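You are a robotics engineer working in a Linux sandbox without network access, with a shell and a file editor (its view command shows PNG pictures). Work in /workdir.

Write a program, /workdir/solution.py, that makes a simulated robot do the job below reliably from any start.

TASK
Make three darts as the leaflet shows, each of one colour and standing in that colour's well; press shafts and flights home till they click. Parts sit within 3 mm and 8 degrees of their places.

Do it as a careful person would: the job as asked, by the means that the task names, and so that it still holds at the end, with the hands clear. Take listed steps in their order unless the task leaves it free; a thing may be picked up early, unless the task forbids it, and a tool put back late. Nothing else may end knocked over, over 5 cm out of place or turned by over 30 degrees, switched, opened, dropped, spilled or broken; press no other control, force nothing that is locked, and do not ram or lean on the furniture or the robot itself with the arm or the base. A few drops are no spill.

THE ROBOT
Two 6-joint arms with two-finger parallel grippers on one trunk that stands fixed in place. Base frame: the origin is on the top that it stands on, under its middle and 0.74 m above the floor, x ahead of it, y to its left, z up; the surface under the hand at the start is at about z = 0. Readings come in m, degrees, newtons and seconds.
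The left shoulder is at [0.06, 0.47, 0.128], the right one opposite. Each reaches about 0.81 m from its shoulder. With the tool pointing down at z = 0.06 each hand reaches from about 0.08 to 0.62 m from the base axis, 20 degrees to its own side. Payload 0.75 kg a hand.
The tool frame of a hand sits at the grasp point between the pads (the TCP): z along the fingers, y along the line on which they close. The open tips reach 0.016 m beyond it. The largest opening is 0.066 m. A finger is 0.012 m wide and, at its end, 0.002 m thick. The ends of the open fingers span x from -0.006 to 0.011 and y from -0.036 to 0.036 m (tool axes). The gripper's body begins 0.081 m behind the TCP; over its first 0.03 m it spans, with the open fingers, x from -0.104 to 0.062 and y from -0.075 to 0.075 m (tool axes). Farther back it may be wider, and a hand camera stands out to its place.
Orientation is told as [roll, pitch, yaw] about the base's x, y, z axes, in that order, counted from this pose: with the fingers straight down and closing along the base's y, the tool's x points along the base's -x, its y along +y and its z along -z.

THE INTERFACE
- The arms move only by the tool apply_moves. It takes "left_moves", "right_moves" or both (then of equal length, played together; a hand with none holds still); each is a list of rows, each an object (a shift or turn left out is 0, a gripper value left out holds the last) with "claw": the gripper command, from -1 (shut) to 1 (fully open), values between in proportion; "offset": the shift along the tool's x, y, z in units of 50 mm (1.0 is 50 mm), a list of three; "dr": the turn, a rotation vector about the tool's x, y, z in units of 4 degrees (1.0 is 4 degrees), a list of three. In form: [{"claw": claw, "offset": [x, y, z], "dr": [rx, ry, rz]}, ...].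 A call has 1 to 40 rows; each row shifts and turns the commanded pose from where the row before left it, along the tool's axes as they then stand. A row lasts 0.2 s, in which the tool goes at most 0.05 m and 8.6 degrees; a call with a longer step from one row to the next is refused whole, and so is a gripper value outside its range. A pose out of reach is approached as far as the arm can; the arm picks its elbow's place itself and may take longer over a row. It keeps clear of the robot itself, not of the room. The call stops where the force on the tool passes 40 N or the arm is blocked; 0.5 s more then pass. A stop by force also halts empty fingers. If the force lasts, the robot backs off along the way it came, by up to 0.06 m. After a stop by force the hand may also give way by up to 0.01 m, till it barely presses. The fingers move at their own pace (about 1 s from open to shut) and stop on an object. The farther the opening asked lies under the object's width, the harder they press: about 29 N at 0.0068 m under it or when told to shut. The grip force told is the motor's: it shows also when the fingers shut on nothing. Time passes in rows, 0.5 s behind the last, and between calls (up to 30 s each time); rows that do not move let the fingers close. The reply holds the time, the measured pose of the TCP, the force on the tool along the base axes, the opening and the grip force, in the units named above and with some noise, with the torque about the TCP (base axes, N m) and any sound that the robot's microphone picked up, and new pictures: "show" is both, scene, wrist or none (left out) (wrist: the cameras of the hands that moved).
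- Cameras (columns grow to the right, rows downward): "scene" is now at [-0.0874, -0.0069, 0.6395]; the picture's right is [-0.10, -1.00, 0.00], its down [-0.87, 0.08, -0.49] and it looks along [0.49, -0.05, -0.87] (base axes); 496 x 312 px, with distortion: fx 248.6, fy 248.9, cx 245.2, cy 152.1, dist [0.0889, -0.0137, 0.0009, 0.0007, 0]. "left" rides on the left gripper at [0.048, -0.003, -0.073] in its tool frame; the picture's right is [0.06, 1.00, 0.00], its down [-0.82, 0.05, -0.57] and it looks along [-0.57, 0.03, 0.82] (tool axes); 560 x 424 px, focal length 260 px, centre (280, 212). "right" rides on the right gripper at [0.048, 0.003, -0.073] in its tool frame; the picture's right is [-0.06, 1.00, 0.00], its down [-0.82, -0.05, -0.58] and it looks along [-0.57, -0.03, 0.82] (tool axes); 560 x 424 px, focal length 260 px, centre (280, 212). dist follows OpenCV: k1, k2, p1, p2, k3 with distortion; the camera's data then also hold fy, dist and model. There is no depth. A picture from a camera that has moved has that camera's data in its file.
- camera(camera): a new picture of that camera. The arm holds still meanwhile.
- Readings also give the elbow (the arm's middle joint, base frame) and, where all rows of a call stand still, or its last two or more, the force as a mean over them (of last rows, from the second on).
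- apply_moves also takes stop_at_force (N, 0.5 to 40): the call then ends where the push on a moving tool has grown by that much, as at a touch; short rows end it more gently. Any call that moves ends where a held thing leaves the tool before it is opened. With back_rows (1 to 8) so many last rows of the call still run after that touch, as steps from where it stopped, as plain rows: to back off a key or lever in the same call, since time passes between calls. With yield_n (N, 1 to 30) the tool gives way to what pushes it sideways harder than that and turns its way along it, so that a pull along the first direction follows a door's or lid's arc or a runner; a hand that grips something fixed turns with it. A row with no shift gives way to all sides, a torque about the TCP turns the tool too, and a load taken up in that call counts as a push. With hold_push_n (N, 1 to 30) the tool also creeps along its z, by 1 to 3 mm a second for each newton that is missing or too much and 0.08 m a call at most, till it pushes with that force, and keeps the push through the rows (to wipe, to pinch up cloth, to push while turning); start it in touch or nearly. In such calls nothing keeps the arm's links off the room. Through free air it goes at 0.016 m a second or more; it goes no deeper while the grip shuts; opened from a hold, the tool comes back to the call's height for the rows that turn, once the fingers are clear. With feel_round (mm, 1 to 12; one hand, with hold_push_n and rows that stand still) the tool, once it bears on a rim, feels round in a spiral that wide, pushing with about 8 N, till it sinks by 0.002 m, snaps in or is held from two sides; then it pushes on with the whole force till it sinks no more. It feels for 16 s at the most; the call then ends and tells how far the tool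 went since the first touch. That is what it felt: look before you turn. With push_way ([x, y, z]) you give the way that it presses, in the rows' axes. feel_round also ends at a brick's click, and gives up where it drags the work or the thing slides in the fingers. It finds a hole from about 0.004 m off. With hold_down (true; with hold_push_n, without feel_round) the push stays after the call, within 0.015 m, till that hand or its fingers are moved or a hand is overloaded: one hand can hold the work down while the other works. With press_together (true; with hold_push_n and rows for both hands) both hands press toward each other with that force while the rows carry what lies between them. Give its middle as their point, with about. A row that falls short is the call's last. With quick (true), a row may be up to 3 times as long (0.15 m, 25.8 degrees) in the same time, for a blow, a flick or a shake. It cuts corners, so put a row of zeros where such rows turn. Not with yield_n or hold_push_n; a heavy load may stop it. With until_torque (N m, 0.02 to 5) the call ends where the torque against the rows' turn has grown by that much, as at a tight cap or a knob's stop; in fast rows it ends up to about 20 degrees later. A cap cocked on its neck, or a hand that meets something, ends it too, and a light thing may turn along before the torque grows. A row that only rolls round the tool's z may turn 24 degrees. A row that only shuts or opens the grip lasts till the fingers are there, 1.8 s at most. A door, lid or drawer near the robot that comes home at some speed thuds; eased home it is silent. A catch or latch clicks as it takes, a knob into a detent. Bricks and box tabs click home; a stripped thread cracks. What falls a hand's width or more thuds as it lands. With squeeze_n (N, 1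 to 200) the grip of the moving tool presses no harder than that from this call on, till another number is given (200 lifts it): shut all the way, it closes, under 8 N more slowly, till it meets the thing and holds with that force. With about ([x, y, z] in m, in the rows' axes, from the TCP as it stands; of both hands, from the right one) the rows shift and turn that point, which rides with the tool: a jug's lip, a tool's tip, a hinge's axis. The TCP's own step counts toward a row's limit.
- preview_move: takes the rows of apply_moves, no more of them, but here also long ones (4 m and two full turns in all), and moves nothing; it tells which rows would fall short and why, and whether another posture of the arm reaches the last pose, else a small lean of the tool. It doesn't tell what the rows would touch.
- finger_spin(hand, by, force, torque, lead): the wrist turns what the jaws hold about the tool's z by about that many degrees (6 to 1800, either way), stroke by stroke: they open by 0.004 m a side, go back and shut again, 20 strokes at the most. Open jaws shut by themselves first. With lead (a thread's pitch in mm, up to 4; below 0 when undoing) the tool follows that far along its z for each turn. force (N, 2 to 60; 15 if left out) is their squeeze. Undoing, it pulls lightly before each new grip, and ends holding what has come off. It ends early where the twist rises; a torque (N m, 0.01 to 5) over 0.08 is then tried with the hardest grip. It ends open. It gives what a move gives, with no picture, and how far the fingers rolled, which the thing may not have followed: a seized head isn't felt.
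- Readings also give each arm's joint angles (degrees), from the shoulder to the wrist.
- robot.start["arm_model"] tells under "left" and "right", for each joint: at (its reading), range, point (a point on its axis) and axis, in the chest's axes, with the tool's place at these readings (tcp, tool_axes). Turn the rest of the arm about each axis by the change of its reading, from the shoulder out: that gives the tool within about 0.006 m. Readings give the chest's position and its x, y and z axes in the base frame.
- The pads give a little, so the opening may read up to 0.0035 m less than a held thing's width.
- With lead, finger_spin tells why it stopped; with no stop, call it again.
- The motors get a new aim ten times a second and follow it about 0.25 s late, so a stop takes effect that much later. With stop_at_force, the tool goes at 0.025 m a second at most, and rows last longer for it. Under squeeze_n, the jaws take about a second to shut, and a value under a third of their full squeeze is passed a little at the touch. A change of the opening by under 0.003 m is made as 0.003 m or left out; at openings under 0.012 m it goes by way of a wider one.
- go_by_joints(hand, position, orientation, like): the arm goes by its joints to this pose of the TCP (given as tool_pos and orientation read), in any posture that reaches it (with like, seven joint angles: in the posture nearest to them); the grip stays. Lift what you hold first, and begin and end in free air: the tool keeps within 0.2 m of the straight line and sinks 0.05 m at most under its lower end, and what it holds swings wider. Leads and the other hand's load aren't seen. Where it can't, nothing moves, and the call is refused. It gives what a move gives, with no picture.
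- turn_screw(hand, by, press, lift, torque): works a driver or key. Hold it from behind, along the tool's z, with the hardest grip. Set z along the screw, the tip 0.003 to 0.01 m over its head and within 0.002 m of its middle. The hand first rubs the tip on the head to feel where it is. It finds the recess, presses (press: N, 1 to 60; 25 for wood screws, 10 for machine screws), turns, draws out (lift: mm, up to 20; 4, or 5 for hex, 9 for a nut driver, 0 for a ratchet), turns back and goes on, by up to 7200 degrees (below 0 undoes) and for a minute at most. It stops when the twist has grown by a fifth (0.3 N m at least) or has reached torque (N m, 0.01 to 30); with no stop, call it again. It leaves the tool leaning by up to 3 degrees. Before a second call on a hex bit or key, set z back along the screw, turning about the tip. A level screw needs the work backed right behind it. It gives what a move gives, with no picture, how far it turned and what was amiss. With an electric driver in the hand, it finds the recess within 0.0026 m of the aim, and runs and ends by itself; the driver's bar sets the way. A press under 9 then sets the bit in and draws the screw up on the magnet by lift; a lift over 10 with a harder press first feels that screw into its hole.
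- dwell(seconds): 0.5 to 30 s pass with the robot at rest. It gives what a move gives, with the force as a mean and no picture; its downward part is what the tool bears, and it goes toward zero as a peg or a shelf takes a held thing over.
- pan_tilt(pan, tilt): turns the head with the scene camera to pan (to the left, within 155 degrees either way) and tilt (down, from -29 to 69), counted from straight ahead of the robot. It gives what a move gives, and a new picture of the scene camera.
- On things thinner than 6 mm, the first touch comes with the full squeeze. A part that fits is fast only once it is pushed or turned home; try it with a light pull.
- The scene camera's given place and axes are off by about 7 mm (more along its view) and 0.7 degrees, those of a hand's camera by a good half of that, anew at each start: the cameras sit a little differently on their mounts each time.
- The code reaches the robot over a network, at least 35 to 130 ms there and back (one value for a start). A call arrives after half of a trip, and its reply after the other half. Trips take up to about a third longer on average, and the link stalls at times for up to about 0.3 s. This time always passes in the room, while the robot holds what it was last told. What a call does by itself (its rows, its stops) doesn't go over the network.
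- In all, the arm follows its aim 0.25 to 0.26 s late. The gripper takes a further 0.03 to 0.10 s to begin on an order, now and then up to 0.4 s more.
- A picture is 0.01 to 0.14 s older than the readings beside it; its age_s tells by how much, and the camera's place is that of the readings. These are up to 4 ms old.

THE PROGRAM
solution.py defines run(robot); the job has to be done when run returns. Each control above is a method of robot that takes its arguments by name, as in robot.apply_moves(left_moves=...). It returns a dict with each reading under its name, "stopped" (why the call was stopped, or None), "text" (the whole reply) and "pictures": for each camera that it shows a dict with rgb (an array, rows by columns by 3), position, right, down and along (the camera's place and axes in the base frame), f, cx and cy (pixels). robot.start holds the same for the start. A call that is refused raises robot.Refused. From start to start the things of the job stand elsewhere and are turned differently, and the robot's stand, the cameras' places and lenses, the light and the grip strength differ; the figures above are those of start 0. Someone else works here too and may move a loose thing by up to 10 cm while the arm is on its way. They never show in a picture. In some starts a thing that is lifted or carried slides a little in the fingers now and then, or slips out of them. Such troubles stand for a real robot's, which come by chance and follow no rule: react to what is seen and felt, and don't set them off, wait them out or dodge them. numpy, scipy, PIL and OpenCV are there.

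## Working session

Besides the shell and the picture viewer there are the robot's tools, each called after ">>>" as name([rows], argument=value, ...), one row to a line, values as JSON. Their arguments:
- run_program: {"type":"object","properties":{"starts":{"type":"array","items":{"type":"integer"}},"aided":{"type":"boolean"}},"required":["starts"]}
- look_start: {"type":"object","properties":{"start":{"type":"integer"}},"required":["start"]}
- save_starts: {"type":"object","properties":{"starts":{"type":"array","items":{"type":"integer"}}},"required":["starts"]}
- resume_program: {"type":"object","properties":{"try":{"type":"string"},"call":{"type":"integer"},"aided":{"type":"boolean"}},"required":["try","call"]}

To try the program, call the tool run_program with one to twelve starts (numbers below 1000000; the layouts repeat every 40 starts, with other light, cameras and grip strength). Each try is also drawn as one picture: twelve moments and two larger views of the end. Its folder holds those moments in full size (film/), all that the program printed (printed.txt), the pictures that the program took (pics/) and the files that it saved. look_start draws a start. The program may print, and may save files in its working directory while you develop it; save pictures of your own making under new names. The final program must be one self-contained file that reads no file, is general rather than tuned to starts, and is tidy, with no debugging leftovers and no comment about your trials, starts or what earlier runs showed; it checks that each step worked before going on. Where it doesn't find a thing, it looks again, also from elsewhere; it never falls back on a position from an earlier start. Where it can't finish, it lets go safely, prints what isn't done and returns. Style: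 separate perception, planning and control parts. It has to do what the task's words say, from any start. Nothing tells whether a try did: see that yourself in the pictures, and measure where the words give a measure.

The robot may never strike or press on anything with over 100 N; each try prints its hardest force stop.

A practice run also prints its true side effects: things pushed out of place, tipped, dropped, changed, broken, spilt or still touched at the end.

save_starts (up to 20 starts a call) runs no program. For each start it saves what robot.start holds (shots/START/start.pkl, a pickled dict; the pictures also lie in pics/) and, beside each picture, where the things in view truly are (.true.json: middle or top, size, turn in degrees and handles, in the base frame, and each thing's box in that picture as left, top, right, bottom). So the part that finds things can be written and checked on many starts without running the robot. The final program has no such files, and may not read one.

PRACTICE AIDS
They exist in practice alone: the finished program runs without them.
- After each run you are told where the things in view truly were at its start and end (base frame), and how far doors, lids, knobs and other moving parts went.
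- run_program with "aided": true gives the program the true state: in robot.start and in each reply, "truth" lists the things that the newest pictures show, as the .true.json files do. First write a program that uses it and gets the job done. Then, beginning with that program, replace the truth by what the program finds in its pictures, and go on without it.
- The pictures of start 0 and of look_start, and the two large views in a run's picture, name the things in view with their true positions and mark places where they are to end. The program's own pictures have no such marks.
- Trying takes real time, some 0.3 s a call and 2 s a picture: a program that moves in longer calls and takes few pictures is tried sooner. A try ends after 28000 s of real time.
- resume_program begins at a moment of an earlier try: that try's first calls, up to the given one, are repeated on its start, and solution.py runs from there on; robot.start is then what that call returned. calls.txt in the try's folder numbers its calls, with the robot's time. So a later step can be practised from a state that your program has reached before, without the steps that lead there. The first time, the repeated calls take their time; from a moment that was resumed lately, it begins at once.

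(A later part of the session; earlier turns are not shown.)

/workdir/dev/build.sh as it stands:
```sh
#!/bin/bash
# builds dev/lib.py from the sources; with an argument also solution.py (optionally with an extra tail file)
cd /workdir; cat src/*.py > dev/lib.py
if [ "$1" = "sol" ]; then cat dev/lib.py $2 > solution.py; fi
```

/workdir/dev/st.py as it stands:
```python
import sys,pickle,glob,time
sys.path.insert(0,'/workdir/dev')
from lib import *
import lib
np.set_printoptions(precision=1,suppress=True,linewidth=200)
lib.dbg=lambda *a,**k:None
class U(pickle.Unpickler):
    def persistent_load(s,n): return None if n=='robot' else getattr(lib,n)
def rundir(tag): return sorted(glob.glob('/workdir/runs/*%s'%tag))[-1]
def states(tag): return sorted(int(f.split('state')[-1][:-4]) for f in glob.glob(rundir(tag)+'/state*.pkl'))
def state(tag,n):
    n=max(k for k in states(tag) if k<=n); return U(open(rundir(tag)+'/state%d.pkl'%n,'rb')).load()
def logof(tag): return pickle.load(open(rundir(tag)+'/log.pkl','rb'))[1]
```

```bash
cd /workdir; cat src/80_job.py
```

```text
# =============================================================================
# The job
# =============================================================================

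ATTEMPTS = 12           # at each step of each dart
REPLANS = 4             # how many plans that find no way count as one attempt
ENTERED = 3.5 * MM      # a part that is this far past a mouth is in it
SINKING_DRIFT = 0.3 * MM        # how far a hand strays from its shoulder as it starts to go down


class Job:
    def __init__(self, robot):
        self.rig = Rig(robot)
        self.arms = self.rig.arms
        self.scene = None
        self.spoilt = set()     # darts that have left their wells

    # ---- getting about ----

    def load(self, hand):
        return next((part for part in self.scene.parts if part.hand == hand), None)

    def carried(self, part):
        return self.rig.tool(part.hand) @ part.held

    def free_hands(self, point):
        """The empty hands, the nearer to a point first."""
        return sorted((hand for hand in HANDS if not self.load(hand)),
                      key=lambda hand: np.linalg.norm(self.arms[hand].shoulder - point))

    def obstacles(self, hand):
        """Everything that a hand has to keep clear of, the other arm and its load included."""
        solids = self.scene.things() + self.scene.tops() + self.rig.solids(partner(hand))
        if load := self.load(partner(hand)):
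            solids.append(load.kind.solid.at(self.carried(load)))
        return solids

    def make_room(self, hand, postures):
        """Sends the other hand home if it is in the way of these postures."""
        solids = [solid for joints in postures for solid in self.arms[hand].solids(joints, FULL_OPENING)]
        if least_gap(solids, self.rig.solids(partner(hand)), 30 * MM) < 30 * MM:
            self.go_home(partner(hand))

    def go_home(self, hand):
        if self.scene:
            self.travel(hand, home_joints(self.arms[hand]), alone=True)
        else:
            self.rig.follow(hand, [home_joints(self.arms[hand])])

    def travel(self, hand, joints, opening=None, alone=False):
        """Takes a hand to a posture. Unless it is to manage alone, the other hand makes way if need be."""
        rig, load = self.rig, self.load(hand)
        widest = max(rig.opening(hand), opening or 0)
        alone = alone or bool(self.load(partner(hand)))
        for margin in ROUTE_MARGINS[:2 if alone else 1]:
            route = plan_route(self.arms[hand], rig.joints[hand], joints, widest, self.obstacles(hand), margin,
                               load and load.kind.solid.at(load.held))
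            if route and rig.reaches(hand, route):
                dbg('  travel', hand, len(route), joints / DEG, margin / MM)
                return rig.follow(hand, route, opening)
        if alone:
            self.bar(hand, joints)
        self.go_home(partner(hand))
        self.travel(hand, joints, opening, alone=True)

    def bar(self, hand, joints):
        """Gives up on a posture, and has later plans avoid it."""
        self.arms[hand].barred.append(joints)
        raise NoWay(f'the {hand} hand finds no clear way')

    def retreat(self, hand):
        """Draws an empty hand back along its fingers."""
        rig = self.rig
        rig.glide(hand, plan_retreat(self.arms[hand], rig.tool(hand), rig.opening(hand), self.obstacles(hand)))

    # ---- looking ----

    def overview(self, aside):
        """Views from raised postures all over the table, with the waists turned a little aside."""
        rig, views = self.rig, []
        for hand, arm in self.arms.items():
            for joints in survey_joints(arm) + np.r_[aside, np.zeros(5)]:
                with contextlib.suppress(NoWay):
                    if self.scene is None and rig.reaches(hand, [joints]):
                        rig.follow(hand, [joints])
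                    elif self.scene and least_gap(arm.solids(joints, FULL_OPENING), self.obstacles(hand), 1) > 0.025:
                        self.travel(hand, joints, FULL_OPENING)
                    else:
                        continue
                    views += rig.look(hand)
        return views

    def survey(self):
        """Photographs the table with both hands, calibrates the arms and finds everything anew."""
        views = []
        for aside in (0, 6 * DEG, -6 * DEG):
            for hand in HANDS:
                self.go_home(hand)
            fresh = self.overview(aside)
            self.rig.balance(fresh)
            views += fresh
            arms = copy.deepcopy(self.arms)
            if scene := calibrate(arms, views):
                break
        else:
            raise Setback('the stand and the boards are not found')
        self.arms.update(arms)
        if self.scene:
            scene.take_over(self.scene)
        self.scene = scene
        self.check_darts(views)
        find_parts(scene, views)
        dbg('  survey', scene.stand[:3, 3] / MM, [str(part) for part in scene.missing()])

    def check_darts(self, views):
        """Strikes off the darts that are no longer seen in their wells. A lone nose is merely loose again."""
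        for dart in COLOURS:
            parts = [part for part in self.scene.parts if part.dart == dart]
            if parts and is_gone(parts[:2][-1], views, self.scene):
                dbg('  review: gone', dart)
                if len(parts) == 1:
                    parts[0].lose(parts[0].point(0.5))
                else:
                    self.spoilt.add(dart)

    def aim_camera(self, hand, marks, wish, subject=None, reserved=(), shunned=()):
        """Takes an empty hand to where it sees the marks; tells whether there was such a place."""
        scene, shunned = self.scene, list(shunned)
        hiders = scene.things(subject) + scene.tops(sunk=MM) + self.rig.solids(partner(hand))
        for _ in range(4):
            joints = plan_view(self.arms[hand], self.rig.joints[hand], marks, wish,
                               self.obstacles(hand) + list(reserved), hiders, shunned)
            if joints is None:
                break
            with contextlib.suppress(NoWay):
                self.travel(hand, joints, FULL_OPENING, alone=True)
                return True
            shunned.append(joints)
        return False

    def look_at(self, point, radius, wish, subject=None):
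        """Views of a place from the nearest empty hand that can see it; none if neither can."""
        for hand in self.free_hands(point):
            if self.aim_camera(hand, point + circle(radius, 0, 8), wish, subject):
                return self.rig.look(hand)
        return []

    def search(self, part, spots):
        """Looks at spots on the table, each from several sides, until a missing part is found."""
        for spot in spots:
            spot, views = np.r_[spot[:2], self.scene.floor(spot) + 25 * MM], []
            for dip in (65, 40, 40):
                if part.pose is None:
                    views += self.look_at(spot, 30 * MM, fresh_side(spot, views, dip * DEG, 0.24))
                    find_parts(self.scene, views)
                    dbg('  search', part, spot / MM, len(views), part.pose is not None and part.point(0.5) / MM, part.dart)

    def inspect(self, part):
        """Takes close looks along a part, to be sure of how it rests and which end is which."""
        scene, looks = self.scene, []
        for _ in range(3):
            point = part.point(0.5)
            looks += self.look_at(point, 10 * MM, end_on(part.pose[:3, 2], point, looks), part)
            views = looks if confirm(part, looks, scene) is False else list(dict.fromkeys(part.views + looks))
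            part.lose(point)
            find_parts(scene, views)
            dbg('  inspect', part, part.pose is not None and (part.pose[:3, 2], hole_evidence(part, part.pose, looks, scene)), watch=(part, None, looks[-1:]) if part.pose is not None else None)
            if part.pose is None:
                raise Setback(f'the {part} is not where it was')
            if part.kind is not NOSE or hole_evidence(part, part.pose, looks, scene) > PLAIN_EVIDENCE:
                break
        part.inspected = True

    # ---- taking and leaving ----

    def reach_for(self, part, pick):
        """Brings the open fingers round a part, looking at it from just behind the grip and again in it.

        Returns the tool's pose that the grip calls for as the part was last seen.
        """
        rig, hand, tool = self.rig, pick.station.arm.hand, pick.station.tool
        grip, behind, halfway, *_, lifted = pick.station.postures
        self.make_room(hand, pick.station.postures)
        self.travel(hand, behind, pick.station.openings[0])
        if not rig.reaches(hand, [halfway, grip, lifted]):
            self.bar(hand, grip)
        for looks, (leeway, twist) in enumerate(((12 * MM, 25 * DEG), (6 * MM, 10 * DEG), (3 * MM, 10 * DEG))):
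            views = rig.look(hand)
            seen = confirm(part, views, self.scene)
            earlier, tool = tool, levelled(part.kind, part.pose) @ invert(pick.held)
            moved = np.linalg.norm(carry(tool, Z * TIP) - carry(earlier, Z * TIP))
            turned = np.linalg.norm(twist_of(invert(earlier) @ tool)[3:])
            miss = carry(invert(rig.tool(hand)) @ tool, Z * TIP) - Z * TIP
            dbg('  reach', seen, 'moved %.1f turned %.1f' % (moved / MM, turned / DEG), miss / MM, watch=(part, None, views) if looks else None)
            if seen is False or not (seen or looks) or moved > leeway or turned > twist:
                part.lose(part.point(0.5))
                raise Setback(f'the {part} is not where it was')
            if not looks and (moved > 4 * MM or turned > 7 * DEG):
                raise NoWay(f'the {part} calls for another grip')
            if looks == 2 or np.linalg.norm(miss) < 2 * MM:
                return tool
            if not looks:
                rig.glide(hand, tool @ shift(-Z * 12 * MM))
            if not rig.settle(hand, tool, Z * TIP, -tool[:3, 2] * 8 * MM, 1.2 * MM):
                self.bar(hand, grip)

    def pick(self, part, pick):
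        """Takes a part and lifts it."""
        rig, kind, hand = self.rig, part.kind, pick.station.arm.hand
        tool = self.reach_for(part, pick)
        held = squared(kind, invert(rig.tool(hand)) @ tool @ as_held(kind, pick))
        part.lose(part.point(0.5))
        opening = rig.grip(hand, 0)
        dbg('  grip', opening / MM, rig.reply[hand + '_grip_force'], 'purchase', purchase(kind, held) / MM)
        if not fills(kind, held, opening):
            rig.grip(hand, pick.station.openings[0])
            raise Setback(f'the fingers missed the {part}')
        part.hand, part.held = hand, held
        rig.glide(hand, shift(Z * LIFT) @ rig.tool(hand))

    def hover(self, part, goal):
        """Takes a carried part above its goal and returns the Station there."""
        _, station = plan_place(self.scene, self.arms[part.hand], part, part.held, goal)
        if station is None:
            raise BadGrip(f'the {part} cannot be put in place as it is held')
        self.make_room(part.hand, station.postures)
        self.travel(part.hand, station.postures[-1])
        return station

    def release(self, part):
        """Takes the push off and opens the fingers. The part then counts as missing until it is seen."""
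        rig, hand, point = self.rig, part.hand, self.carried(part)[:3, 3]
        rig.relax(hand)
        rig.grip(hand, width_of(part.kind, part.held) + FINGER_ROOM)
        part.lose(point)

    def set_down(self, part, goal):
        """Leaves a carried part on a spare spot."""
        rig, hand = self.rig, part.hand
        station = self.hover(part, goal)
        rig.glide(hand, shift(Z * 8 * MM) @ station.tool)
        rig.settle(hand, station.tool, part.held[:3, 3], Z * 6 * MM, 2 * MM)
        self.release(part)
        self.retreat(hand)

    def shove(self, part, start, end):
        """Pushes a part along with the shut fingertips, from one Station to another."""
        rig, hand, point = self.rig, start.arm.hand, part.point(0.5)
        self.make_room(hand, start.postures + end.postures)
        self.travel(hand, start.postures[1], 0)
        seen = confirm(part, rig.look(hand), self.scene)
        if seen is False or np.linalg.norm(part.point(0.5) - point) > 4 * MM:
            part.lose(point)
            raise Setback(f'the {part} is not where it was')
        if not rig.settle(hand, start.tool, Z * TIP, -start.tool[:3, 2] * 8 * MM, 1.5 * MM):
            self.bar(hand, start.postures[0])
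        part.lose(point + (end.tool - start.tool)[:3, 3])
        rig.glide(hand, end.tool, step=4 * MM)
        self.retreat(hand)

    def dislodge(self, part):
        """Gets a part that cannot be fitted from where it is to any other place: lifted if possible, or pushed."""
        if picks := plan_picks(self.scene, self.arms, part, part.pose, any_end=True):
            self.pick(part, min(picks, key=lambda pick: pick.cost))
            self.unload(part.hand)
        elif stations := plan_shove(self.scene, self.arms, part):
            self.shove(part, *stations)
        else:
            raise Setback(f'no hand can get at the {part}')

    # ---- fitting ----

    def aligned(self, part, goal, height):
        """The tool pose that holds a carried part upright, some way above its mouth."""
        spin = turn(Z * yaw_of(self.carried(part)[:, 0]))
        return shift(goal.target.point(1) + Z * height) @ spin @ invert(part.held)

    def offset(self, part, goal):
        """From the mouth to a carried part's lower end."""
        return self.carried(part)[:3, 3] - goal.target.point(1)

    def depth(self, part, goal):
        dbg('   in', self.offset(part, goal) / MM, self.rig.reply[part.hand + '_contact_force'], self.rig.reply[part.hand + '_grip_force'], self.rig.reply.get('heard'))
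        return -self.offset(part, goal)[2]

    def watch(self, part, goal, station, across, shunned):
        """Aims the empty hand's camera at a carried part and its mouth, at right angles to a direction."""
        target = goal.target
        reserved = [solid for joints in station.postures for solid in self.arms[part.hand].solids(joints, 0.03)]
        marks = np.vstack([carry(self.carried(part), cylinder(part.kind.radius, 0, 8 * MM, 6)),
                           carry(target.pose, circle(target.kind.radius, target.kind.length, 12))])
        self.aim_camera(partner(part.hand), marks, side_on(across), target, reserved, shunned)

    def look_at_load(self, part):
        """Views of a carried part from its own hand and from the watching one."""
        views = self.rig.look(part.hand, partner(part.hand))
        register_by_fingers(views[1], part.kind.painted.at(self.carried(part)), self.carried(part)[:3, 3])
        return views

    def line_up(self, part, goal, shunned):
        """Brings a carried part just above its mouth by what both cameras see, and returns the Station.

        The watching hand keeps away from the `shunned` postures, and adds its own to them.
        """
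        rig, hand, watcher, target = self.rig, part.hand, partner(part.hand), goal.target
        for _ in range(3):
            station, believed = self.hover(part, goal), part.held
            self.watch(part, goal, station, np.cross(rig.tool(hand)[:3, 1], Z), shunned)
            views = self.look_at_load(part)
            if not measure_held(part, views, self.scene):
                raise BadGrip(f'the {part} is not seen in the fingers')
            dbg('   purchase', purchase(part.kind, part.held) / MM)
            if goal.pressed and purchase(part.kind, part.held) < FIRM_PURCHASE:
                raise BadGrip(f'the {part} has slid to the edge of the pads')
            if angle_between(part.held[:3, 2], believed[:3, 2]) < 4 * DEG:
                break
        alignment, height, moves = Alignment(part, target, self.scene), HOVER, 0
        lead = unit((self.arms[hand].shoulder - target.point(1)) * (X + Y)) * SINKING_DRIFT
        for _ in range(7):
            variances, directions = np.linalg.eigh(alignment.add(views))
            offset, lean = self.offset(part, goal), angle_between(self.carried(part)[:3, 2], Z)
            dbg('  line up', offset / MM, 'lean %.1f' % (lean / DEG), 'sd', np.sqrt(variances) / MM, watch=(part, target, views))
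            if height < HOVER and variances[1] > (0.5 * MM) ** 2 and moves < 2:
                moves += 1
                shunned.append(rig.joints[watcher])
                self.watch(part, goal, station, directions[:, 1], shunned)
            elif height < HOVER and np.linalg.norm((offset - lead)[:2]) < 0.8 * MM and lean < 2.5 * DEG:
                break
            else:
                height = 4 * MM if lean < 5 * DEG else HOVER
                rig.settle(hand, shift(lead) @ self.aligned(part, goal, height), part.held[:3, 3], Z * 8 * MM,
                           np.array([0.55, 0.55, 2]) * MM)
            views = self.look_at_load(part)
        shunned.append(rig.joints[watcher])
        return station

    def lower(self, part, goal, drop, free):
        """Lowers a lined-up part by `drop` past the mouth, or until it meets resistance; returns its depth.

        `free` is the lift force felt in free air. Once a collar is threaded it is
        held so lightly that it turns with the shaft instead of wedging on it.
        """
        rig, hand, start = self.rig, part.hand, self.rig.tool(part.hand)
        first = depth = self.depth(part, goal)
        aim, eased = max(depth, MM), False
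        while aim < drop + 6 * MM and not (eased and depth > drop - 2 * MM):
            aim += np.clip(min(depth, (drop - depth) / 1.5), 3 * MM, 20 * MM)
            with contextlib.suppress(NoWay):
                rig.glide(hand, shift(-Z * (aim - first)) @ start, step=max(2.5 * MM, depth / 5), freedom=0)
            depth = self.depth(part, goal)
            expected = goal.pressed or depth > drop - 4 * MM
            if part.kind is COLLAR and depth > ENTERED and not eased:
                eased = rig.grip(hand, 0, squeeze=3)
            elif rig.lift_force(hand) > free + (3.5 if expected else 6) or aim > depth + 7 * MM:
                break
        return depth

    def ease_in(self, part, goal, free):
        """Draws a part that has caught on the rim back over the mouth under a light push; tells whether it sinks."""
        rig, hand, line = self.rig, part.hand, self.aligned(part, goal, 0)
        caught = depth = self.depth(part, goal)
        for _ in range(6):
            excess = rig.lift_force(hand) - free - 5
            rig.push(hand, shift(-Z * depth) @ line, 0.5 * excess * Z)
            depth = self.depth(part, goal)
            if depth > max(caught + 1.5 * MM, ENTERED):
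                dbg('  EASED', part)
                return True
        return False

    def press(self, part, goal, free, clicks):
        """Pushes a part down ever harder, until the robot's count of clicks is reached or it will not go in."""
        rig, hand, line = self.rig, part.hand, self.aligned(part, goal, 0)
        depth = self.depth(part, goal)
        for _ in range(16):
            force = rig.lift_force(hand) - free
            astray = np.linalg.norm(self.offset(part, goal)[:2]) > 7 * MM or depth > goal.depth + 8 * MM
            if rig.clicks >= clicks or astray or force > (28 if depth > 5 * MM else 8):
                break
            rig.push(hand, shift(-Z * depth) @ line, -3 * Z)
            depth = self.depth(part, goal)

    def has_entered(self, part, goal):
        """Takes the push off a part and looks whether its lower end is inside the mouth."""
        self.rig.relax(part.hand)
        views = self.look_at_load(part)
        if measure_held(part, views, self.scene):
            with contextlib.suppress(Setback):
                Alignment(part, goal.target, self.scene).add(views)
        dbg('  entered?', self.offset(part, goal) / MM, watch=(part, goal.target, views))
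        return self.depth(part, goal) > ENTERED / 2 and np.linalg.norm(self.offset(part, goal)[:2]) < 3 * MM

    def drive(self, part, goal, station):
        """Takes a lined-up part down to its seat, pressing it if it has to click; tells whether it has entered."""
        rig, host = self.rig, goal.target
        free, clicks = rig.lift_force(part.hand), rig.clicks + 1 + host.unclicked
        drop = goal.depth - np.clip((station.tool @ part.held - goal.poses[0])[2, 3], 0, max(goal.slides))
        depth = self.lower(part, goal, drop, free)
        if depth < ENTERED + MM and self.ease_in(part, goal, free):
            depth = self.lower(part, goal, drop, free)
        if not goal.pressed:
            return depth > (ENTERED if part.kind is COLLAR else max(0.65 * drop, ENTERED + MM))
        for _ in range(3):
            self.press(part, goal, free, clicks)
            if rig.clicks >= clicks:
                break
            if rig.clicks < clicks - host.unclicked and not self.has_entered(part, goal):
                return False
        part.unclicked = rig.clicks < clicks
        host.unclicked &= part.unclicked
        return True

    def insert(self, part, dart):
        """Puts a carried part in its place on a dart, and makes sure that it is there."""
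        rig, scene, hand, shunned = self.rig, self.scene, part.hand, []
        for _ in range(4):
            goal = goal_for(scene, dart)
            station = self.line_up(part, goal, shunned)
            _save(self, part, goal, station)
            if self.drive(part, goal, station):
                break
            dbg('  JAM', part)
            self.withdraw(hand)
            if not part.hand:
                raise Setback(f'the {part} was pushed out of the fingers')
        else:
            raise BadGrip(f'the {part} does not go in')
        seated = scene.seat(dart) @ turn(Z * yaw_of(self.carried(part)[:, 0]))
        sure = goal.pressed and not part.unclicked
        self.release(part)
        if sure:
            part.pose, part.dart = seated, dart
        self.retreat(hand)
        if not sure:
            views = rig.look(hand, partner(hand))
            find_parts(scene, views)
            self.search(part, [seated[:3, 3]])
            dbg('  placed', part, part.dart, len(part.views), part.pose is not None and refine([f := resting_fit(part, part.pose)], part.views, scene) is not None and np.array([f.support([v]) for v in part.views]) * 10, 'NOCLICK' * goal.pressed, watch=(part, goal.target, views))
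            if part.kind is NOSE and part.pose is not None and not (
                    part.dart and hole_evidence(part, part.pose, views, scene) > PLAIN_EVIDENCE):
                self.inspect(part)
        if scene.wanted(dart) is part.kind:
            raise Setback(f'the {part} did not end in its place')

    # ---- the steps ----

    def fetch(self, kind, dart):
        """Picks up a dart's next part, by way of a spare spot if it lies awkwardly, and returns it."""
        scene, goal = self.scene, goal_for(self.scene, dart)
        choice = [part for part in scene.parts
                  if part.kind is kind and not part.dart and part.colour in (dart, 'brass')]
        for detours_left in (2, 1, 0):
            for part in choice:
                if part.pose is not None and not part.stands() and kind is not FLIGHT and not part.inspected:
                    self.inspect(part)
            plans = [(*plan_transfer(scene, part, plan_picks(scene, self.arms, part, part.pose), goal), part)
                     for part in choice if part.pose is not None]
            if not plans:
                raise Setback(f'the {choice[0]} is not found')
            cost, pick, part = min(plans, key=lambda plan: plan[0])
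            detour = (detours_left and cost > FAIR_COST
                      and plan_detour(scene, self.arms, part, goal, min(cost - 1.5, WORST_COST)))
            if detour:
                dbg(part, 'DETOUR', cost, detour[0].cost, is_endwise(detour[0].held))
                self.pick(part, detour[0])
                self.set_down(part, detour[1])
            elif pick:
                dbg(part, 'by', pick.station.arm.hand, 'cost %.1f' % cost, 'tilt', angle_between(Z, -as_held(kind, pick)[:3, 2]) / DEG)
                self.pick(part, pick)
                return part
            elif detours_left:
                dbg(part, 'FREE by ')
                self.dislodge(part)
            else:
                break
            self.search(part, [part.last])
        raise Setback(f'no hand can take the {choice[0]} to its place')

    def withdraw(self, hand):
        """Draws a hand away from what it may touch: back if it is empty, up with its load."""
        rig, load = self.rig, self.load(hand)
        rig.relax(hand)
        if load and not fills(load.kind, load.held, rig.opening(hand)):
            load.lose(self.carried(load)[:3, 3])
            print(f'The {load} has slipped out of the fingers.')
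            load = None
        with contextlib.suppress(NoWay):
            if load:
                solid = load.kind.solid.at(self.carried(load))
                lowest = solid.points[:, 2].min()
                tops = [other.point(1)[2] for other in self.scene.others()
                        if other.solid().gap(solid, 5 * MM) < 5 * MM]
                rig.glide(hand, shift(Z * (max(tops + [lowest]) + 15 * MM - lowest)) @ rig.tool(hand))
            elif least_gap(rig.solids(hand), self.obstacles(hand), 15 * MM) < 15 * MM:
                self.retreat(hand)

    def unload(self, hand):
        """Leaves what a hand carries on a clear spot."""
        if part := self.load(hand):
            goal = plan_set_down(self.scene, self.arms[hand], part, self.rig.tool(hand))
            if goal is None:
                raise Setback(f'there is no place to leave the {part}')
            self.set_down(part, goal)

    def recover(self, setback, failures):
        """Gets clear after a setback and looks at how things now are, the more thoroughly the more often it came."""
        afresh = failures % 2 == 0
        for hand in HANDS:
            self.withdraw(hand)
            if afresh or isinstance(setback, BadGrip):
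                self.unload(hand)
        for part in self.scene.missing():
            if part.last is not None:
                self.search(part, [part.last])
        if len(self.free_hands(0 * Z)) == 2 and (afresh or self.scene.missing()):
            self.survey()
        for part in self.scene.missing() if failures == 3 else ():
            self.search(part, search_spots(self.scene.stand[:3, 3] if part.last is None else part.last))

    def assemble(self):
        """Takes the leaflet's steps in order, each for all three darts."""
        failures, blocks, trouble = Counter(), 0, None
        while steps := [(kind, dart) for kind in STEPS for dart in COLOURS[::-1] if dart not in self.spoilt
                        and self.scene.wanted(dart) is kind and failures[kind, dart] < ATTEMPTS]:
            kind, dart = steps[0]
            try:
                if trouble:
                    self.recover(*trouble)
                    trouble = None
                    continue
                _save(self)
                for hand in HANDS:
                    if (load := self.load(hand)) and (load.kind is not kind or load.colour not in (dart, 'brass')):
                        self.unload(hand)
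                self.insert(self.load('left') or self.load('right') or self.fetch(kind, dart), dart)
            except Exception as setback:
                print(f'Setback with the {dart} dart: {setback}.')
                dbg('SETBACK', dart, kind.name, setback, '' if isinstance(setback, Setback) else traceback.format_exc())
                replan = isinstance(setback, NoWay) and len(self.free_hands(0 * Z)) == 2
                blocks += replan
                counted = not replan or blocks % REPLANS == 0
                failures[kind, dart] += counted
                trouble = None if trouble else (setback, failures[kind, dart] if counted else 1)

    def finish(self):
        """Empties the hands, takes a last look at the darts and gets clear of them."""
        def last_look(hand):
            middle, across = carry(self.scene.stand, Z * 0.1), self.scene.stand[:3, 1]
            if self.aim_camera(hand, middle + circle(60 * MM, 0, 8), side_on(across, 0.24)):
                views.extend(self.rig.look(hand))

        views = []
        for action, hand in itertools.product((self.unload, last_look, self.go_home), HANDS):
            try:
                action(hand)
            except Exception as setback:
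                print(f'Setback at the end: {setback}.')
        if views:
            self.check_darts(views)

    def shortcomings(self):
        """What is not done, in words."""
        for dart in COLOURS:
            if dart in self.spoilt:
                yield f'the {dart} dart is no longer seen in its well'
            elif kind := self.scene.wanted(dart):
                yield f'the {dart} dart still needs its {kind.name}'
        yield from (f'the {part} was not heard to click' for part in self.scene.parts if part.unclicked)


def run(robot):
    job = Job(robot)
    try:
        job.survey()
    except Setback as setback:
        print(f'Not done: no dart is made, since {setback}.')
        return
    job.assemble()
    job.finish()
    print('\n'.join(f'Not done: {lack}.' for lack in job.shortcomings()) or 'All three darts are made.')
```

```bash
cd /workdir; dev/build.sh sol dev/tail.py; python -c "import ast;ast.parse(open('solution.py').read())"; cp -r src tmp/src_v8; du -sh runs/* | sort -k2 | awk '{split($2,a,"/"); split(a[2],b,"_"); print b[1]}' | uniq -c | tr '\n' ' '; cat dev/audit.py
```

```text
      1 002       1 004       3 005       1 006       1 007       1 008       1 009       1 010       1 011       2 012       1 013       1 014      10 015       1 016       1 017       1 018       1 019       1 020       1 021       1 022       1 023       1 024       1 025       4 026       4 027       6 028       1 029       1 030       6 031       8 032       6 033      10 034       1 035       2 036      12 037 # audit.py tags : end state from the last truths, events, and things that moved away from the hands (aided runs)
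from st import *
import re
for tag in sys.argv[1:]:
    log=logof(tag); L=open(rundir(tag)+'/trace.txt').read().split('\n'); last={}; col=[]; moves=[]; fmax=0
    for i,(n,k,r) in enumerate(log):
        if 'left_tool_pos' not in r: continue
        fmax=max(fmax,*(np.linalg.norm(r[h+'_contact_force']) for h in HANDS))
        T=r.get('truth',[]) if k.get('show') else []
        for t in T:
            c=np.array(t['centre'])
            if 'collar' in t['name']: continue
            if t['name'] in last:
                j,c0,t0=last[t['name']]
                d=np.linalg.norm(c-c0)
                held=any(x[2][h+'_grip_force']>2 and min(np.linalg.norm(x[2][h+'_tool_pos']-p) for p in (c,c0))<0.075 for x in log[max(j-1,0):i+1] if 'left_tool_pos' in x[2] for h in HANDS)
                if d>0.0035 and not held: moves.append('%s@%d-%d:%.0f'%(t['name'].replace('dart ',''),j+1,i+1,d/MM))
            last[t['name']]=(i,c,t.get('tilt'))
        c=[np.array(t['centre']) for t in T if 'collar' in t['name']]
        if len(c)==3: col=c
    ok=len(col)==3
    for d in COLOURS:
        n,s,f=(last['%s dart %s'%(d,k)][1] for k in ('nose','shaft','flight'))
        ok&=abs(n[2]-.036)<.0011 and abs(s[2]-.096)<.0011 and abs(f[2]-.166)<.0011 and any(np.linalg.norm(c-n-(0,0,.02))<.0025 for c in col) and all(last['%s dart %s'%(d,k)][2]<=2 for k in ('nose','shaft','flight'))
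    cnt={w:sum(w in l for l in L) for w in ('DETOUR','FREE','JAM','NOCLICK','EASED','TOUCH','entered?','survey')}
    print(tag[-7:],'OK' if ok else 'BAD','F%.0f'%fmax,' '.join('%s%d'%(w[:3],c) for w,c in cnt.items() if c-(w=='survey')),'|',*moves,'|',*[re.sub(r' +',' ',l)[:75] for l in L if 'SETBACK' in l][:4])
```

>>> run_program(starts=[121,122,123,124,125,126,127,128,129,130], aided=true)

```text
start 121: the program ran to its end; ended at 774 s after 495 calls; force stops 0; side effects: none; picture: runs/038_start121/film.png
truly, at the start (base frame, m): dart stand middle [0.279, -0.038, 0.016], turned -89.0 degrees; red dart nose middle [0.157, -0.13, 0.014], turned -27.0 degrees; brass collar middle [0.166, -0.017, 0.006], turned -60.0 degrees; blue dart nose middle [0.299, 0.401, 0.014], turned 172.0 degrees; brass collar middle [0.371, -0.143, 0.006], turned 67.0 degrees; green dart nose middle [0.339, 0.192, 0.023], turned -129.0 degrees; brass collar middle [0.196, -0.135, 0.006], turned -59.0 degrees; red dart shaft middle [0.38, 0.173, 0.071], turned -90.0 degrees; red dart flight middle [0.462, -0.36, 0.023], turned -8.0 degrees; blue dart shaft middle [0.38, 0.303, 0.071], turned -90.0 degrees; blue dart flight middle [0.178, -0.204, 0.023], turned 4.0 degrees; green dart shaft middle [0.38, 0.238, 0.071], turned -90.0 degrees; green dart flight middle [0.172, -0.385, 0.023], turned 173.0 degrees; shaft board middle [0.32, 0.238, 0.017], turned -90.0 degrees; dart leaflet middle [0.566, -0.028, 0.133], turned -90.0 degrees; flight board middle [0.32, -0.293, 0.011], turned -90.0 degrees
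truly, at the end (base frame, m): dart stand middle [0.279, -0.038, 0.016], turned -89.0 degrees; red dart nose middle [0.278, 0.037, 0.036], turned 138.0 degrees; blue dart nose middle [0.28, -0.039, 0.036], turned 175.0 degrees; brass collar middle [0.28, -0.113, 0.056], turned 79.0 degrees; green dart nose middle [0.281, -0.113, 0.036], turned 154.0 degrees; brass collar middle [0.279, -0.039, 0.056], turned 118.0 degrees; red dart shaft middle [0.278, 0.037, 0.096], turned 136.0 degrees; red dart flight middle [0.281, 0.04, 0.166], turned 148.0 degrees; blue dart shaft middle [0.28, -0.039, 0.096], turned -61.0 degrees; blue dart flight middle [0.279, -0.034, 0.166], turned -177.0 degrees; green dart shaft middle [0.281, -0.113, 0.096], turned -17.0 degrees; green dart flight middle [0.285, -0.111, 0.166], turned 119.0 degrees; flight board middle [0.32, -0.293, 0.011], turned -90.0 degrees; shaft board middle [0.319, 0.239, 0.017], turned -90.0 degrees; dart leaflet middle [0.566, -0.028, 0.133], turned -90.0 degrees
All three darts are made.

start 122: the program ran to its end; ended at 821 s after 545 calls; force stops 0; side effects: none; picture: runs/038_start122/film.png
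truly, at the start (base frame, m): dart stand middle [0.248, -0.022, 0.016], turned -83.0 degrees; red dart nose middle [0.38, 0.018, 0.014], turned -21.0 degrees; brass collar middle [0.397, -0.256, 0.015], turned 167.0 degrees; blue dart nose middle [0.489, 0.276, 0.009], turned 98.0 degrees; brass collar middle [0.372, -0.083, 0.006], turned -27.0 degrees; green dart nose middle [0.402, 0.065, 0.014], turned -74.0 degrees; brass collar middle [0.191, -0.311, 0.015], turned 138.0 degrees; red dart shaft middle [0.377, 0.182, 0.071], turned -92.0 degrees; red dart flight middle [0.245, -0.289, 0.023], turned -51.0 degrees; blue dart shaft middle [0.381, 0.311, 0.071], turned -92.0 degrees; blue dart flight middle [0.425, -0.337, 0.023], turned -17.0 degrees; green dart shaft middle [0.379, 0.246, 0.071], turned -92.0 degrees; green dart flight middle [0.252, -0.436, 0.014], turned 26.0 degrees; flight board middle [0.304, -0.283, 0.011], turned -92.0 degrees; shaft board middle [0.319, 0.248, 0.017], turned -92.0 degrees; dart leaflet middle [0.557, -0.025, 0.133], turned -92.0 degrees
truly, at the end (base frame, m): dart stand middle [0.248, -0.022, 0.016], turned -83.0 degrees; red dart nose middle [0.239, 0.052, 0.036], turned -23.0 degrees; brass collar middle [0.258, -0.097, 0.056], turned 49.0 degrees; blue dart nose middle [0.248, -0.022, 0.036], turned -49.0 degrees; brass collar middle [0.249, -0.022, 0.056], turned -150.0 degrees; green dart nose middle [0.258, -0.097, 0.036], turned 179.0 degrees; brass collar middle [0.239, 0.052, 0.056], turned 46.0 degrees; red dart shaft middle [0.239, 0.052, 0.096], turned -91.0 degrees; red dart flight middle [0.244, 0.053, 0.166], turned 105.0 degrees; blue dart shaft middle [0.248, -0.022, 0.096], turned -60.0 degrees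; blue dart flight middle [0.251, -0.018, 0.166], turned 151.0 degrees; green dart shaft middle [0.258, -0.097, 0.096], turned -165.0 degrees; green dart flight middle [0.26, -0.094, 0.166], turned 144.0 degrees; flight board middle [0.304, -0.283, 0.011], turned -92.0 degrees; shaft board middle [0.318, 0.249, 0.017], turned -92.0 degrees; dart leaflet middle [0.558, -0.025, 0.133], turned -92.0 degrees
All three darts are made.

start 123: the program ran to its end; ended at 836 s after 548 calls; force stops 0; side effects: none; picture: runs/038_start123/film.png
truly, at the start (base frame, m): dart stand middle [0.289, -0.007, 0.016], turned -96.0 degrees; red dart nose middle [0.177, 0.062, 0.014], turned -142.0 degrees; brass collar middle [0.168, -0.198, 0.007], turned 87.0 degrees; blue dart nose middle [0.207, 0.328, 0.023], turned 43.0 degrees; green dart nose middle [0.169, 0.249, 0.009], turned 81.0 degrees; brass collar middle [0.226, -0.309, 0.015], turned 120.0 degrees; red dart shaft middle [0.396, 0.187, 0.071], turned -90.0 degrees; red dart flight middle [0.183, -0.34, 0.012], turned 35.0 degrees; blue dart shaft middle [0.397, 0.317, 0.071], turned -90.0 degrees; blue dart flight middle [0.346, -0.24, 0.023], turned 47.0 degrees; green dart shaft middle [0.397, 0.252, 0.071], turned -90.0 degrees; green dart flight middle [0.412, 0.029, 0.014], turned -71.0 degrees; flight board middle [0.335, -0.279, 0.011], turned -90.0 degrees; dart leaflet middle [0.582, -0.014, 0.133], turned -90.0 degrees; shaft board middle [0.336, 0.253, 0.017], turned -90.0 degrees
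truly, at the end (base frame, m): dart stand middle [0.289, -0.007, 0.016], turned -96.0 degrees; red dart nose middle [0.298, 0.067, 0.036], turned -142.0 degrees; brass collar middle [0.29, -0.008, 0.056], turned -136.0 degrees; blue dart nose middle [0.29, -0.008, 0.036], turned 171.0 degrees; green dart nose middle [0.282, -0.082, 0.036], turned -169.0 degrees; brass collar middle [0.281, -0.082, 0.056], turned 118.0 degrees; red dart shaft middle [0.298, 0.067, 0.096], turned 137.0 degrees; red dart flight middle [0.302, 0.067, 0.166], turned 91.0 degrees; blue dart shaft middle [0.29, -0.008, 0.096], turned -31.0 degrees; blue dart flight middle [0.293, -0.005, 0.166], turned 126.0 degrees; green dart shaft middle [0.282, -0.082, 0.096], turned 169.0 degrees; green dart flight middle [0.284, -0.078, 0.166], turned 151.0 degrees; flight board middle [0.335, -0.279, 0.011], turned -90.0 degrees; shaft board middle [0.336, 0.253, 0.017], turned -90.0 degrees; dart leaflet middle [0.582, -0.014, 0.133], turned -90.0 degrees
Setback with the red dart: the brass collar is not where it was.
All three darts are made.

start 124: the program ran to its end; ended at 896 s after 592 calls; force stops 0; side effects: none; picture: runs/038_start124/film.png
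truly, at the start (base frame, m): dart stand middle [0.242, -0.041, 0.016], turned -82.0 degrees; red dart nose middle [0.387, -0.001, 0.014], turned -37.0 degrees; brass collar middle [0.448, -0.288, 0.015], turned 147.0 degrees; blue dart nose middle [0.34, 0.162, 0.023], turned -103.0 degrees; brass collar middle [0.219, -0.275, 0.015], turned -104.0 degrees; green dart nose middle [0.363, 0.253, 0.023], turned 134.0 degrees; brass collar middle [0.366, -0.17, 0.006], turned 61.0 degrees; red dart shaft middle [0.391, 0.151, 0.071], turned -91.0 degrees; red dart flight middle [0.285, -0.384, 0.023], turned 159.0 degrees; blue dart shaft middle [0.393, 0.281, 0.071], turned -91.0 degrees; blue dart flight middle [0.363, -0.069, 0.014], turned -39.0 degrees; green dart shaft middle [0.392, 0.216, 0.071], turned -91.0 degrees; green dart flight middle [0.225, -0.383, 0.023], turned -57.0 degrees; flight board middle [0.321, -0.314, 0.011], turned -91.0 degrees; dart leaflet middle [0.573, -0.054, 0.133], turned -91.0 degrees; shaft board middle [0.332, 0.217, 0.017], turned -91.0 degrees
truly, at the end (base frame, m): dart stand middle [0.242, -0.041, 0.016], turned -82.0 degrees; red dart nose middle [0.23, 0.033, 0.036], turned -36.0 degrees; brass collar middle [0.252, -0.115, 0.056], turned -157.0 degrees; blue dart nose middle [0.242, -0.042, 0.036], turned 110.0 degrees; brass collar middle [0.242, -0.041, 0.056], turned -12.0 degrees; green dart nose middle [0.252, -0.115, 0.036], turned 41.0 degrees; brass collar middle [0.23, 0.033, 0.056], turned 45.0 degrees; red dart shaft middle [0.23, 0.033, 0.096], turned 136.0 degrees; red dart flight middle [0.233, 0.037, 0.166], turned 147.0 degrees; blue dart shaft middle [0.242, -0.042, 0.096], turned -130.0 degrees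; blue dart flight middle [0.246, -0.039, 0.166], turned 121.0 degrees; green dart shaft middle [0.252, -0.115, 0.096], turned -18.0 degrees; green dart flight middle [0.255, -0.111, 0.166], turned 147.0 degrees; flight board middle [0.321, -0.315, 0.011], turned -91.0 degrees; shaft board middle [0.331, 0.217, 0.017], turned -91.0 degrees; dart leaflet middle [0.573, -0.054, 0.133], turned -91.0 degrees
Setback with the blue dart: the blue flight is not where it was.
All three darts are made.

start 125: the program ran to its end; ended at 784 s after 526 calls; force stops 0; side effects: none; picture: runs/038_start125/film.png
truly, at the start (base frame, m): dart stand middle [0.259, -0.019, 0.016], turned -88.0 degrees; red dart nose middle [0.174, -0.065, 0.014], turned 16.0 degrees; brass collar middle [0.419, -0.123, 0.006], turned 111.0 degrees; blue dart nose middle [0.425, 0.373, 0.014], turned 82.0 degrees; brass collar middle [0.362, -0.041, 0.006], turned 112.0 degrees; green dart nose middle [0.332, 0.185, 0.023], turned -70.0 degrees; brass collar middle [0.314, -0.495, 0.006], turned 81.0 degrees; red dart shaft middle [0.38, 0.173, 0.071], turned -90.0 degrees; red dart flight middle [0.336, -0.121, 0.014], turned 80.0 degrees; blue dart shaft middle [0.38, 0.303, 0.071], turned -90.0 degrees; blue dart flight middle [0.422, -0.233, 0.023], turned 96.0 degrees; green dart shaft middle [0.38, 0.238, 0.071], turned -90.0 degrees; green dart flight middle [0.183, -0.372, 0.023], turned -102.0 degrees; flight board middle [0.32, -0.293, 0.011], turned -90.0 degrees; shaft board middle [0.32, 0.238, 0.017], turned -90.0 degrees; dart leaflet middle [0.566, -0.028, 0.133], turned -90.0 degrees
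truly, at the end (base frame, m): dart stand middle [0.259, -0.019, 0.016], turned -88.0 degrees; red dart nose middle [0.257, 0.056, 0.036], turned -29.0 degrees; brass collar middle [0.257, 0.057, 0.056], turned 20.0 degrees; blue dart nose middle [0.259, -0.018, 0.036], turned 82.0 degrees; brass collar middle [0.261, -0.094, 0.056], turned 128.0 degrees; green dart nose middle [0.261, -0.094, 0.036], turned 125.0 degrees; brass collar middle [0.259, -0.018, 0.056], turned -131.0 degrees; red dart shaft middle [0.257, 0.056, 0.096], turned -91.0 degrees; red dart flight middle [0.259, 0.06, 0.166], turned 147.0 degrees; blue dart shaft middle [0.259, -0.018, 0.096], turned -90.0 degrees; blue dart flight middle [0.26, -0.014, 0.166], turned 162.0 degrees; green dart shaft middle [0.261, -0.094, 0.096], turned -14.0 degrees; green dart flight middle [0.263, -0.09, 0.166], turned 153.0 degrees; flight board middle [0.32, -0.293, 0.011], turned -90.0 degrees; shaft board middle [0.319, 0.238, 0.017], turned -90.0 degrees; dart leaflet middle [0.566, -0.028, 0.133], turned -90.0 degrees
All three darts are made.

start 126: the program ran to its end; ended at 915 s after 619 calls; force stops 0; side effects: none; picture: runs/038_start126/film.png
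truly, at the start (base frame, m): dart stand middle [0.295, -0.024, 0.016], turned -80.0 degrees; red dart nose middle [0.297, 0.393, 0.014], turned -163.0 degrees; brass collar middle [0.404, -0.17, 0.006], turned 142.0 degrees; blue dart nose middle [0.478, 0.212, 0.009], turned 87.0 degrees; brass collar middle [0.348, -0.46, 0.006], turned -112.0 degrees; green dart nose middle [0.408, 0.004, 0.014], turned 75.0 degrees; brass collar middle [0.186, -0.429, 0.007], turned -179.0 degrees; red dart shaft middle [0.36, 0.167, 0.071], turned -89.0 degrees; red dart flight middle [0.195, -0.359, 0.023], turned -73.0 degrees; blue dart shaft middle [0.358, 0.297, 0.071], turned -89.0 degrees; blue dart flight middle [0.428, -0.295, 0.023], turned 93.0 degrees; green dart shaft middle [0.359, 0.232, 0.071], turned -89.0 degrees; green dart flight middle [0.402, -0.088, 0.014], turned 152.0 degrees; shaft board middle [0.299, 0.231, 0.017], turned -89.0 degrees; dart leaflet middle [0.549, -0.031, 0.133], turned -89.0 degrees; flight board middle [0.307, -0.3, 0.011], turned -89.0 degrees
truly, at the end (base frame, m): dart stand middle [0.295, -0.025, 0.016], turned -80.0 degrees; red dart nose middle [0.282, 0.05, 0.036], turned -162.0 degrees; brass collar middle [0.296, -0.024, 0.056], turned -113.0 degrees; blue dart nose middle [0.296, -0.025, 0.036], turned -24.0 degrees; brass collar middle [0.309, -0.098, 0.056], turned -54.0 degrees; green dart nose middle [0.309, -0.099, 0.036], turned 29.0 degrees; brass collar middle [0.282, 0.05, 0.056], turned 178.0 degrees; red dart shaft middle [0.282, 0.05, 0.096], turned 148.0 degrees; red dart flight middle [0.284, 0.054, 0.166], turned 153.0 degrees; blue dart shaft middle [0.296, -0.025, 0.096], turned -165.0 degrees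; blue dart flight middle [0.3, -0.026, 0.166], turned 67.0 degrees; green dart shaft middle [0.309, -0.099, 0.096], turned -19.0 degrees; green dart flight middle [0.313, -0.101, 0.166], turned 62.0 degrees; flight board middle [0.307, -0.3, 0.011], turned -89.0 degrees; shaft board middle [0.299, 0.231, 0.017], turned -89.0 degrees; dart leaflet middle [0.549, -0.031, 0.133], turned -89.0 degrees
All three darts are made.

start 127: the program ran to its end; ended at 825 s after 540 calls; force stops 0; side effects: none; picture: runs/038_start127/film.png
truly, at the start (base frame, m): dart stand middle [0.299, -0.002, 0.016], turned -82.0 degrees; red dart nose middle [0.212, 0.289, 0.023], turned 94.0 degrees; brass collar middle [0.412, 0.097, 0.006], turned -40.0 degrees; blue dart nose middle [0.384, 0.361, 0.023], turned 157.0 degrees; brass collar middle [0.215, -0.189, 0.015], turned -10.0 degrees; green dart nose middle [0.199, 0.013, 0.014], turned 62.0 degrees; brass collar middle [0.272, -0.396, 0.007], turned 4.0 degrees; red dart shaft middle [0.379, 0.194, 0.071], turned -91.0 degrees; red dart flight middle [0.207, -0.278, 0.023], turned -29.0 degrees; blue dart shaft middle [0.381, 0.324, 0.071], turned -91.0 degrees; blue dart flight middle [0.419, -0.145, 0.014], turned 46.0 degrees; green dart shaft middle [0.38, 0.259, 0.071], turned -91.0 degrees; green dart flight middle [0.353, -0.325, 0.023], turned -76.0 degrees; shaft board middle [0.32, 0.26, 0.017], turned -91.0 degrees; flight board middle [0.312, -0.271, 0.011], turned -91.0 degrees; dart leaflet middle [0.562, -0.009, 0.133], turned -91.0 degrees
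truly, at the end (base frame, m): dart stand middle [0.299, -0.002, 0.016], turned -82.0 degrees; brass collar middle [0.3, -0.002, 0.056], turned -141.0 degrees; blue dart nose middle [0.299, -0.003, 0.036], turned 158.0 degrees; brass collar middle [0.31, -0.077, 0.056], turned -10.0 degrees; green dart nose middle [0.31, -0.077, 0.036], turned 61.0 degrees; red dart shaft middle [0.289, 0.072, 0.096], turned 167.0 degrees; red dart flight middle [0.294, 0.073, 0.166], turned 93.0 degrees; blue dart shaft middle [0.299, -0.003, 0.096], turned -32.0 degrees; blue dart flight middle [0.304, -0.004, 0.166], turned 74.0 degrees; green dart shaft middle [0.31, -0.077, 0.096], turned -1.0 degrees; green dart flight middle [0.312, -0.073, 0.166], turned 144.0 degrees; shaft board middle [0.319, 0.261, 0.017], turned -91.0 degrees; flight board middle [0.312, -0.271, 0.011], turned -91.0 degrees; dart leaflet middle [0.562, -0.009, 0.133], turned -91.0 degrees
Setback with the red dart: the red flight is not where it was.
All three darts are made.

start 128: the program ran to its end; ended at 810 s after 541 calls; force stops 0; side effects: none; picture: runs/038_start128/film.png
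truly, at the start (base frame, m): dart stand middle [0.27, -0.028, 0.016], turned -90.0 degrees; red dart nose middle [0.181, -0.011, 0.014], turned -103.0 degrees; brass collar middle [0.344, -0.122, 0.006], turned 119.0 degrees; blue dart nose middle [0.219, 0.335, 0.023], turned 32.0 degrees; brass collar middle [0.439, -0.093, 0.006], turned 166.0 degrees; green dart nose middle [0.426, 0.205, 0.023], turned -1.0 degrees; brass collar middle [0.294, -0.486, 0.006], turned -96.0 degrees; red dart shaft middle [0.38, 0.173, 0.071], turned -90.0 degrees; red dart flight middle [0.156, -0.219, 0.014], turned 50.0 degrees; blue dart shaft middle [0.38, 0.303, 0.071], turned -90.0 degrees; blue dart flight middle [0.358, -0.053, 0.014], turned 88.0 degrees; green dart shaft middle [0.38, 0.238, 0.071], turned -90.0 degrees; green dart flight middle [0.345, -0.195, 0.023], turned 139.0 degrees; shaft board middle [0.32, 0.238, 0.017], turned -90.0 degrees; flight board middle [0.32, -0.293, 0.011], turned -90.0 degrees; dart leaflet middle [0.566, -0.028, 0.133], turned -90.0 degrees
truly, at the end (base frame, m): dart stand middle [0.27, -0.028, 0.016], turned -90.0 degrees; red dart nose middle [0.27, 0.047, 0.036], turned 136.0 degrees; brass collar middle [0.27, -0.103, 0.056], turned 120.0 degrees; blue dart nose middle [0.27, -0.028, 0.036], turned -58.0 degrees; brass collar middle [0.271, 0.047, 0.056], turned -166.0 degrees; green dart nose middle [0.27, -0.103, 0.036], turned 76.0 degrees; brass collar middle [0.27, -0.029, 0.056], turned -9.0 degrees; red dart shaft middle [0.27, 0.047, 0.096], turned 0.0 degrees; red dart flight middle [0.272, 0.051, 0.166], turned 153.0 degrees; blue dart shaft middle [0.27, -0.028, 0.096], turned -179.0 degrees; blue dart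 flight middle [0.271, -0.024, 0.166], turned 167.0 degrees; green dart shaft middle [0.27, -0.103, 0.096], turned 137.0 degrees; green dart flight middle [0.27, -0.098, 0.166], turned 178.0 degrees; flight board middle [0.32, -0.293, 0.011], turned -90.0 degrees; shaft board middle [0.319, 0.239, 0.017], turned -90.0 degrees; dart leaflet middle [0.566, -0.028, 0.133], turned -90.0 degrees
All three darts are made.

start 129: the program ran to its end; ended at 772 s after 518 calls; force stops 0; side effects: none; picture: runs/038_start129/film.png
truly, at the start (base frame, m): dart stand middle [0.275, -0.041, 0.016], turned -89.0 degrees; red dart nose middle [0.386, -0.016, 0.014], turned -137.0 degrees; brass collar middle [0.347, -0.482, 0.006], turned 123.0 degrees; blue dart nose middle [0.256, 0.382, 0.014], turned 119.0 degrees; brass collar middle [0.487, -0.271, 0.007], turned 100.0 degrees; green dart nose middle [0.164, -0.025, 0.014], turned 80.0 degrees; brass collar middle [0.341, -0.217, 0.015], turned 101.0 degrees; red dart shaft middle [0.38, 0.173, 0.071], turned -90.0 degrees; red dart flight middle [0.312, -0.26, 0.023], turned -104.0 degrees; blue dart shaft middle [0.38, 0.303, 0.071], turned -90.0 degrees; blue dart flight middle [0.395, -0.076, 0.014], turned 119.0 degrees; green dart shaft middle [0.38, 0.238, 0.071], turned -90.0 degrees; green dart flight middle [0.284, -0.425, 0.007], turned -56.0 degrees; shaft board middle [0.32, 0.238, 0.017], turned -90.0 degrees; flight board middle [0.32, -0.293, 0.011], turned -90.0 degrees; dart leaflet middle [0.566, -0.028, 0.133], turned -90.0 degrees
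truly, at the end (base frame, m): dart stand middle [0.274, -0.041, 0.016], turned -89.0 degrees; red dart nose middle [0.274, 0.034, 0.036], turned -137.0 degrees; brass collar middle [0.274, -0.041, 0.056], turned -141.0 degrees; blue dart nose middle [0.274, -0.041, 0.036], turned -68.0 degrees; brass collar middle [0.273, 0.034, 0.056], turned 43.0 degrees; green dart nose middle [0.275, -0.116, 0.036], turned 87.0 degrees; brass collar middle [0.275, -0.117, 0.056], turned 120.0 degrees; red dart shaft middle [0.274, 0.034, 0.096], turned -124.0 degrees; red dart flight middle [0.276, 0.038, 0.166], turned 145.0 degrees; blue dart shaft middle [0.274, -0.041, 0.096], turned -167.0 degrees; blue dart flight middle [0.275, -0.037, 0.166], turned 163.0 degrees; green dart shaft middle [0.275, -0.116, 0.096], turned -151.0 degrees; green dart flight middle [0.279, -0.114, 0.166], turned 120.0 degrees; flight board middle [0.32, -0.293, 0.011], turned -90.0 degrees; shaft board middle [0.319, 0.239, 0.017], turned -90.0 degrees; dart leaflet middle [0.566, -0.028, 0.133], turned -90.0 degrees
Setback with the blue dart: the blue nose is not where it was.
All three darts are made.

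start 130: the program ran to its end; ended at 775 s after 531 calls; force stops 0; side effects: none; picture: runs/038_start130/film.png
truly, at the start (base frame, m): dart stand middle [0.28, -0.041, 0.016], turned -88.0 degrees; red dart nose middle [0.448, 0.319, 0.023], turned 153.0 degrees; brass collar middle [0.42, -0.494, 0.006], turned -126.0 degrees; blue dart nose middle [0.201, -0.063, 0.014], turned 55.0 degrees; brass collar middle [0.459, -0.431, 0.006], turned -69.0 degrees; green dart nose middle [0.335, 0.377, 0.014], turned 179.0 degrees; brass collar middle [0.388, -0.449, 0.006], turned 163.0 degrees; red dart shaft middle [0.38, 0.173, 0.071], turned -90.0 degrees; red dart flight middle [0.372, -0.14, 0.014], turned 147.0 degrees; blue dart shaft middle [0.38, 0.303, 0.071], turned -90.0 degrees; blue dart flight middle [0.194, -0.295, 0.023], turned -29.0 degrees; green dart shaft middle [0.38, 0.238, 0.071], turned -90.0 degrees; green dart flight middle [0.211, -0.386, 0.023], turned -149.0 degrees; dart leaflet middle [0.566, -0.028, 0.133], turned -90.0 degrees; flight board middle [0.32, -0.293, 0.011], turned -90.0 degrees; shaft board middle [0.32, 0.238, 0.017], turned -90.0 degrees
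truly, at the end (base frame, m): dart stand middle [0.28, -0.041, 0.016], turned -88.0 degrees; red dart nose middle [0.278, 0.034, 0.036], turned 154.0 degrees; brass collar middle [0.28, -0.041, 0.056], turned -81.0 degrees; blue dart nose middle [0.28, -0.041, 0.036], turned 57.0 degrees; brass collar middle [0.282, -0.116, 0.056], turned -13.0 degrees; green dart nose middle [0.283, -0.116, 0.036], turned -138.0 degrees; brass collar middle [0.278, 0.034, 0.056], turned -166.0 degrees; red dart shaft middle [0.278, 0.034, 0.096], turned -30.0 degrees; red dart flight middle [0.282, 0.034, 0.166], turned 91.0 degrees; blue dart shaft middle [0.28, -0.041, 0.096], turned -30.0 degrees; blue dart flight middle [0.278, -0.037, 0.166], turned -147.0 degrees; green dart shaft middle [0.283, -0.116, 0.096], turned 118.0 degrees; green dart flight middle [0.286, -0.113, 0.166], turned 123.0 degrees; flight board middle [0.32, -0.293, 0.011], turned -90.0 degrees; shaft board middle [0.319, 0.239, 0.017], turned -90.0 degrees; dart leaflet middle [0.566, -0.028, 0.133], turned -90.0 degrees
Setback with the red dart: the red flight is not where it was.
All three darts are made.
```

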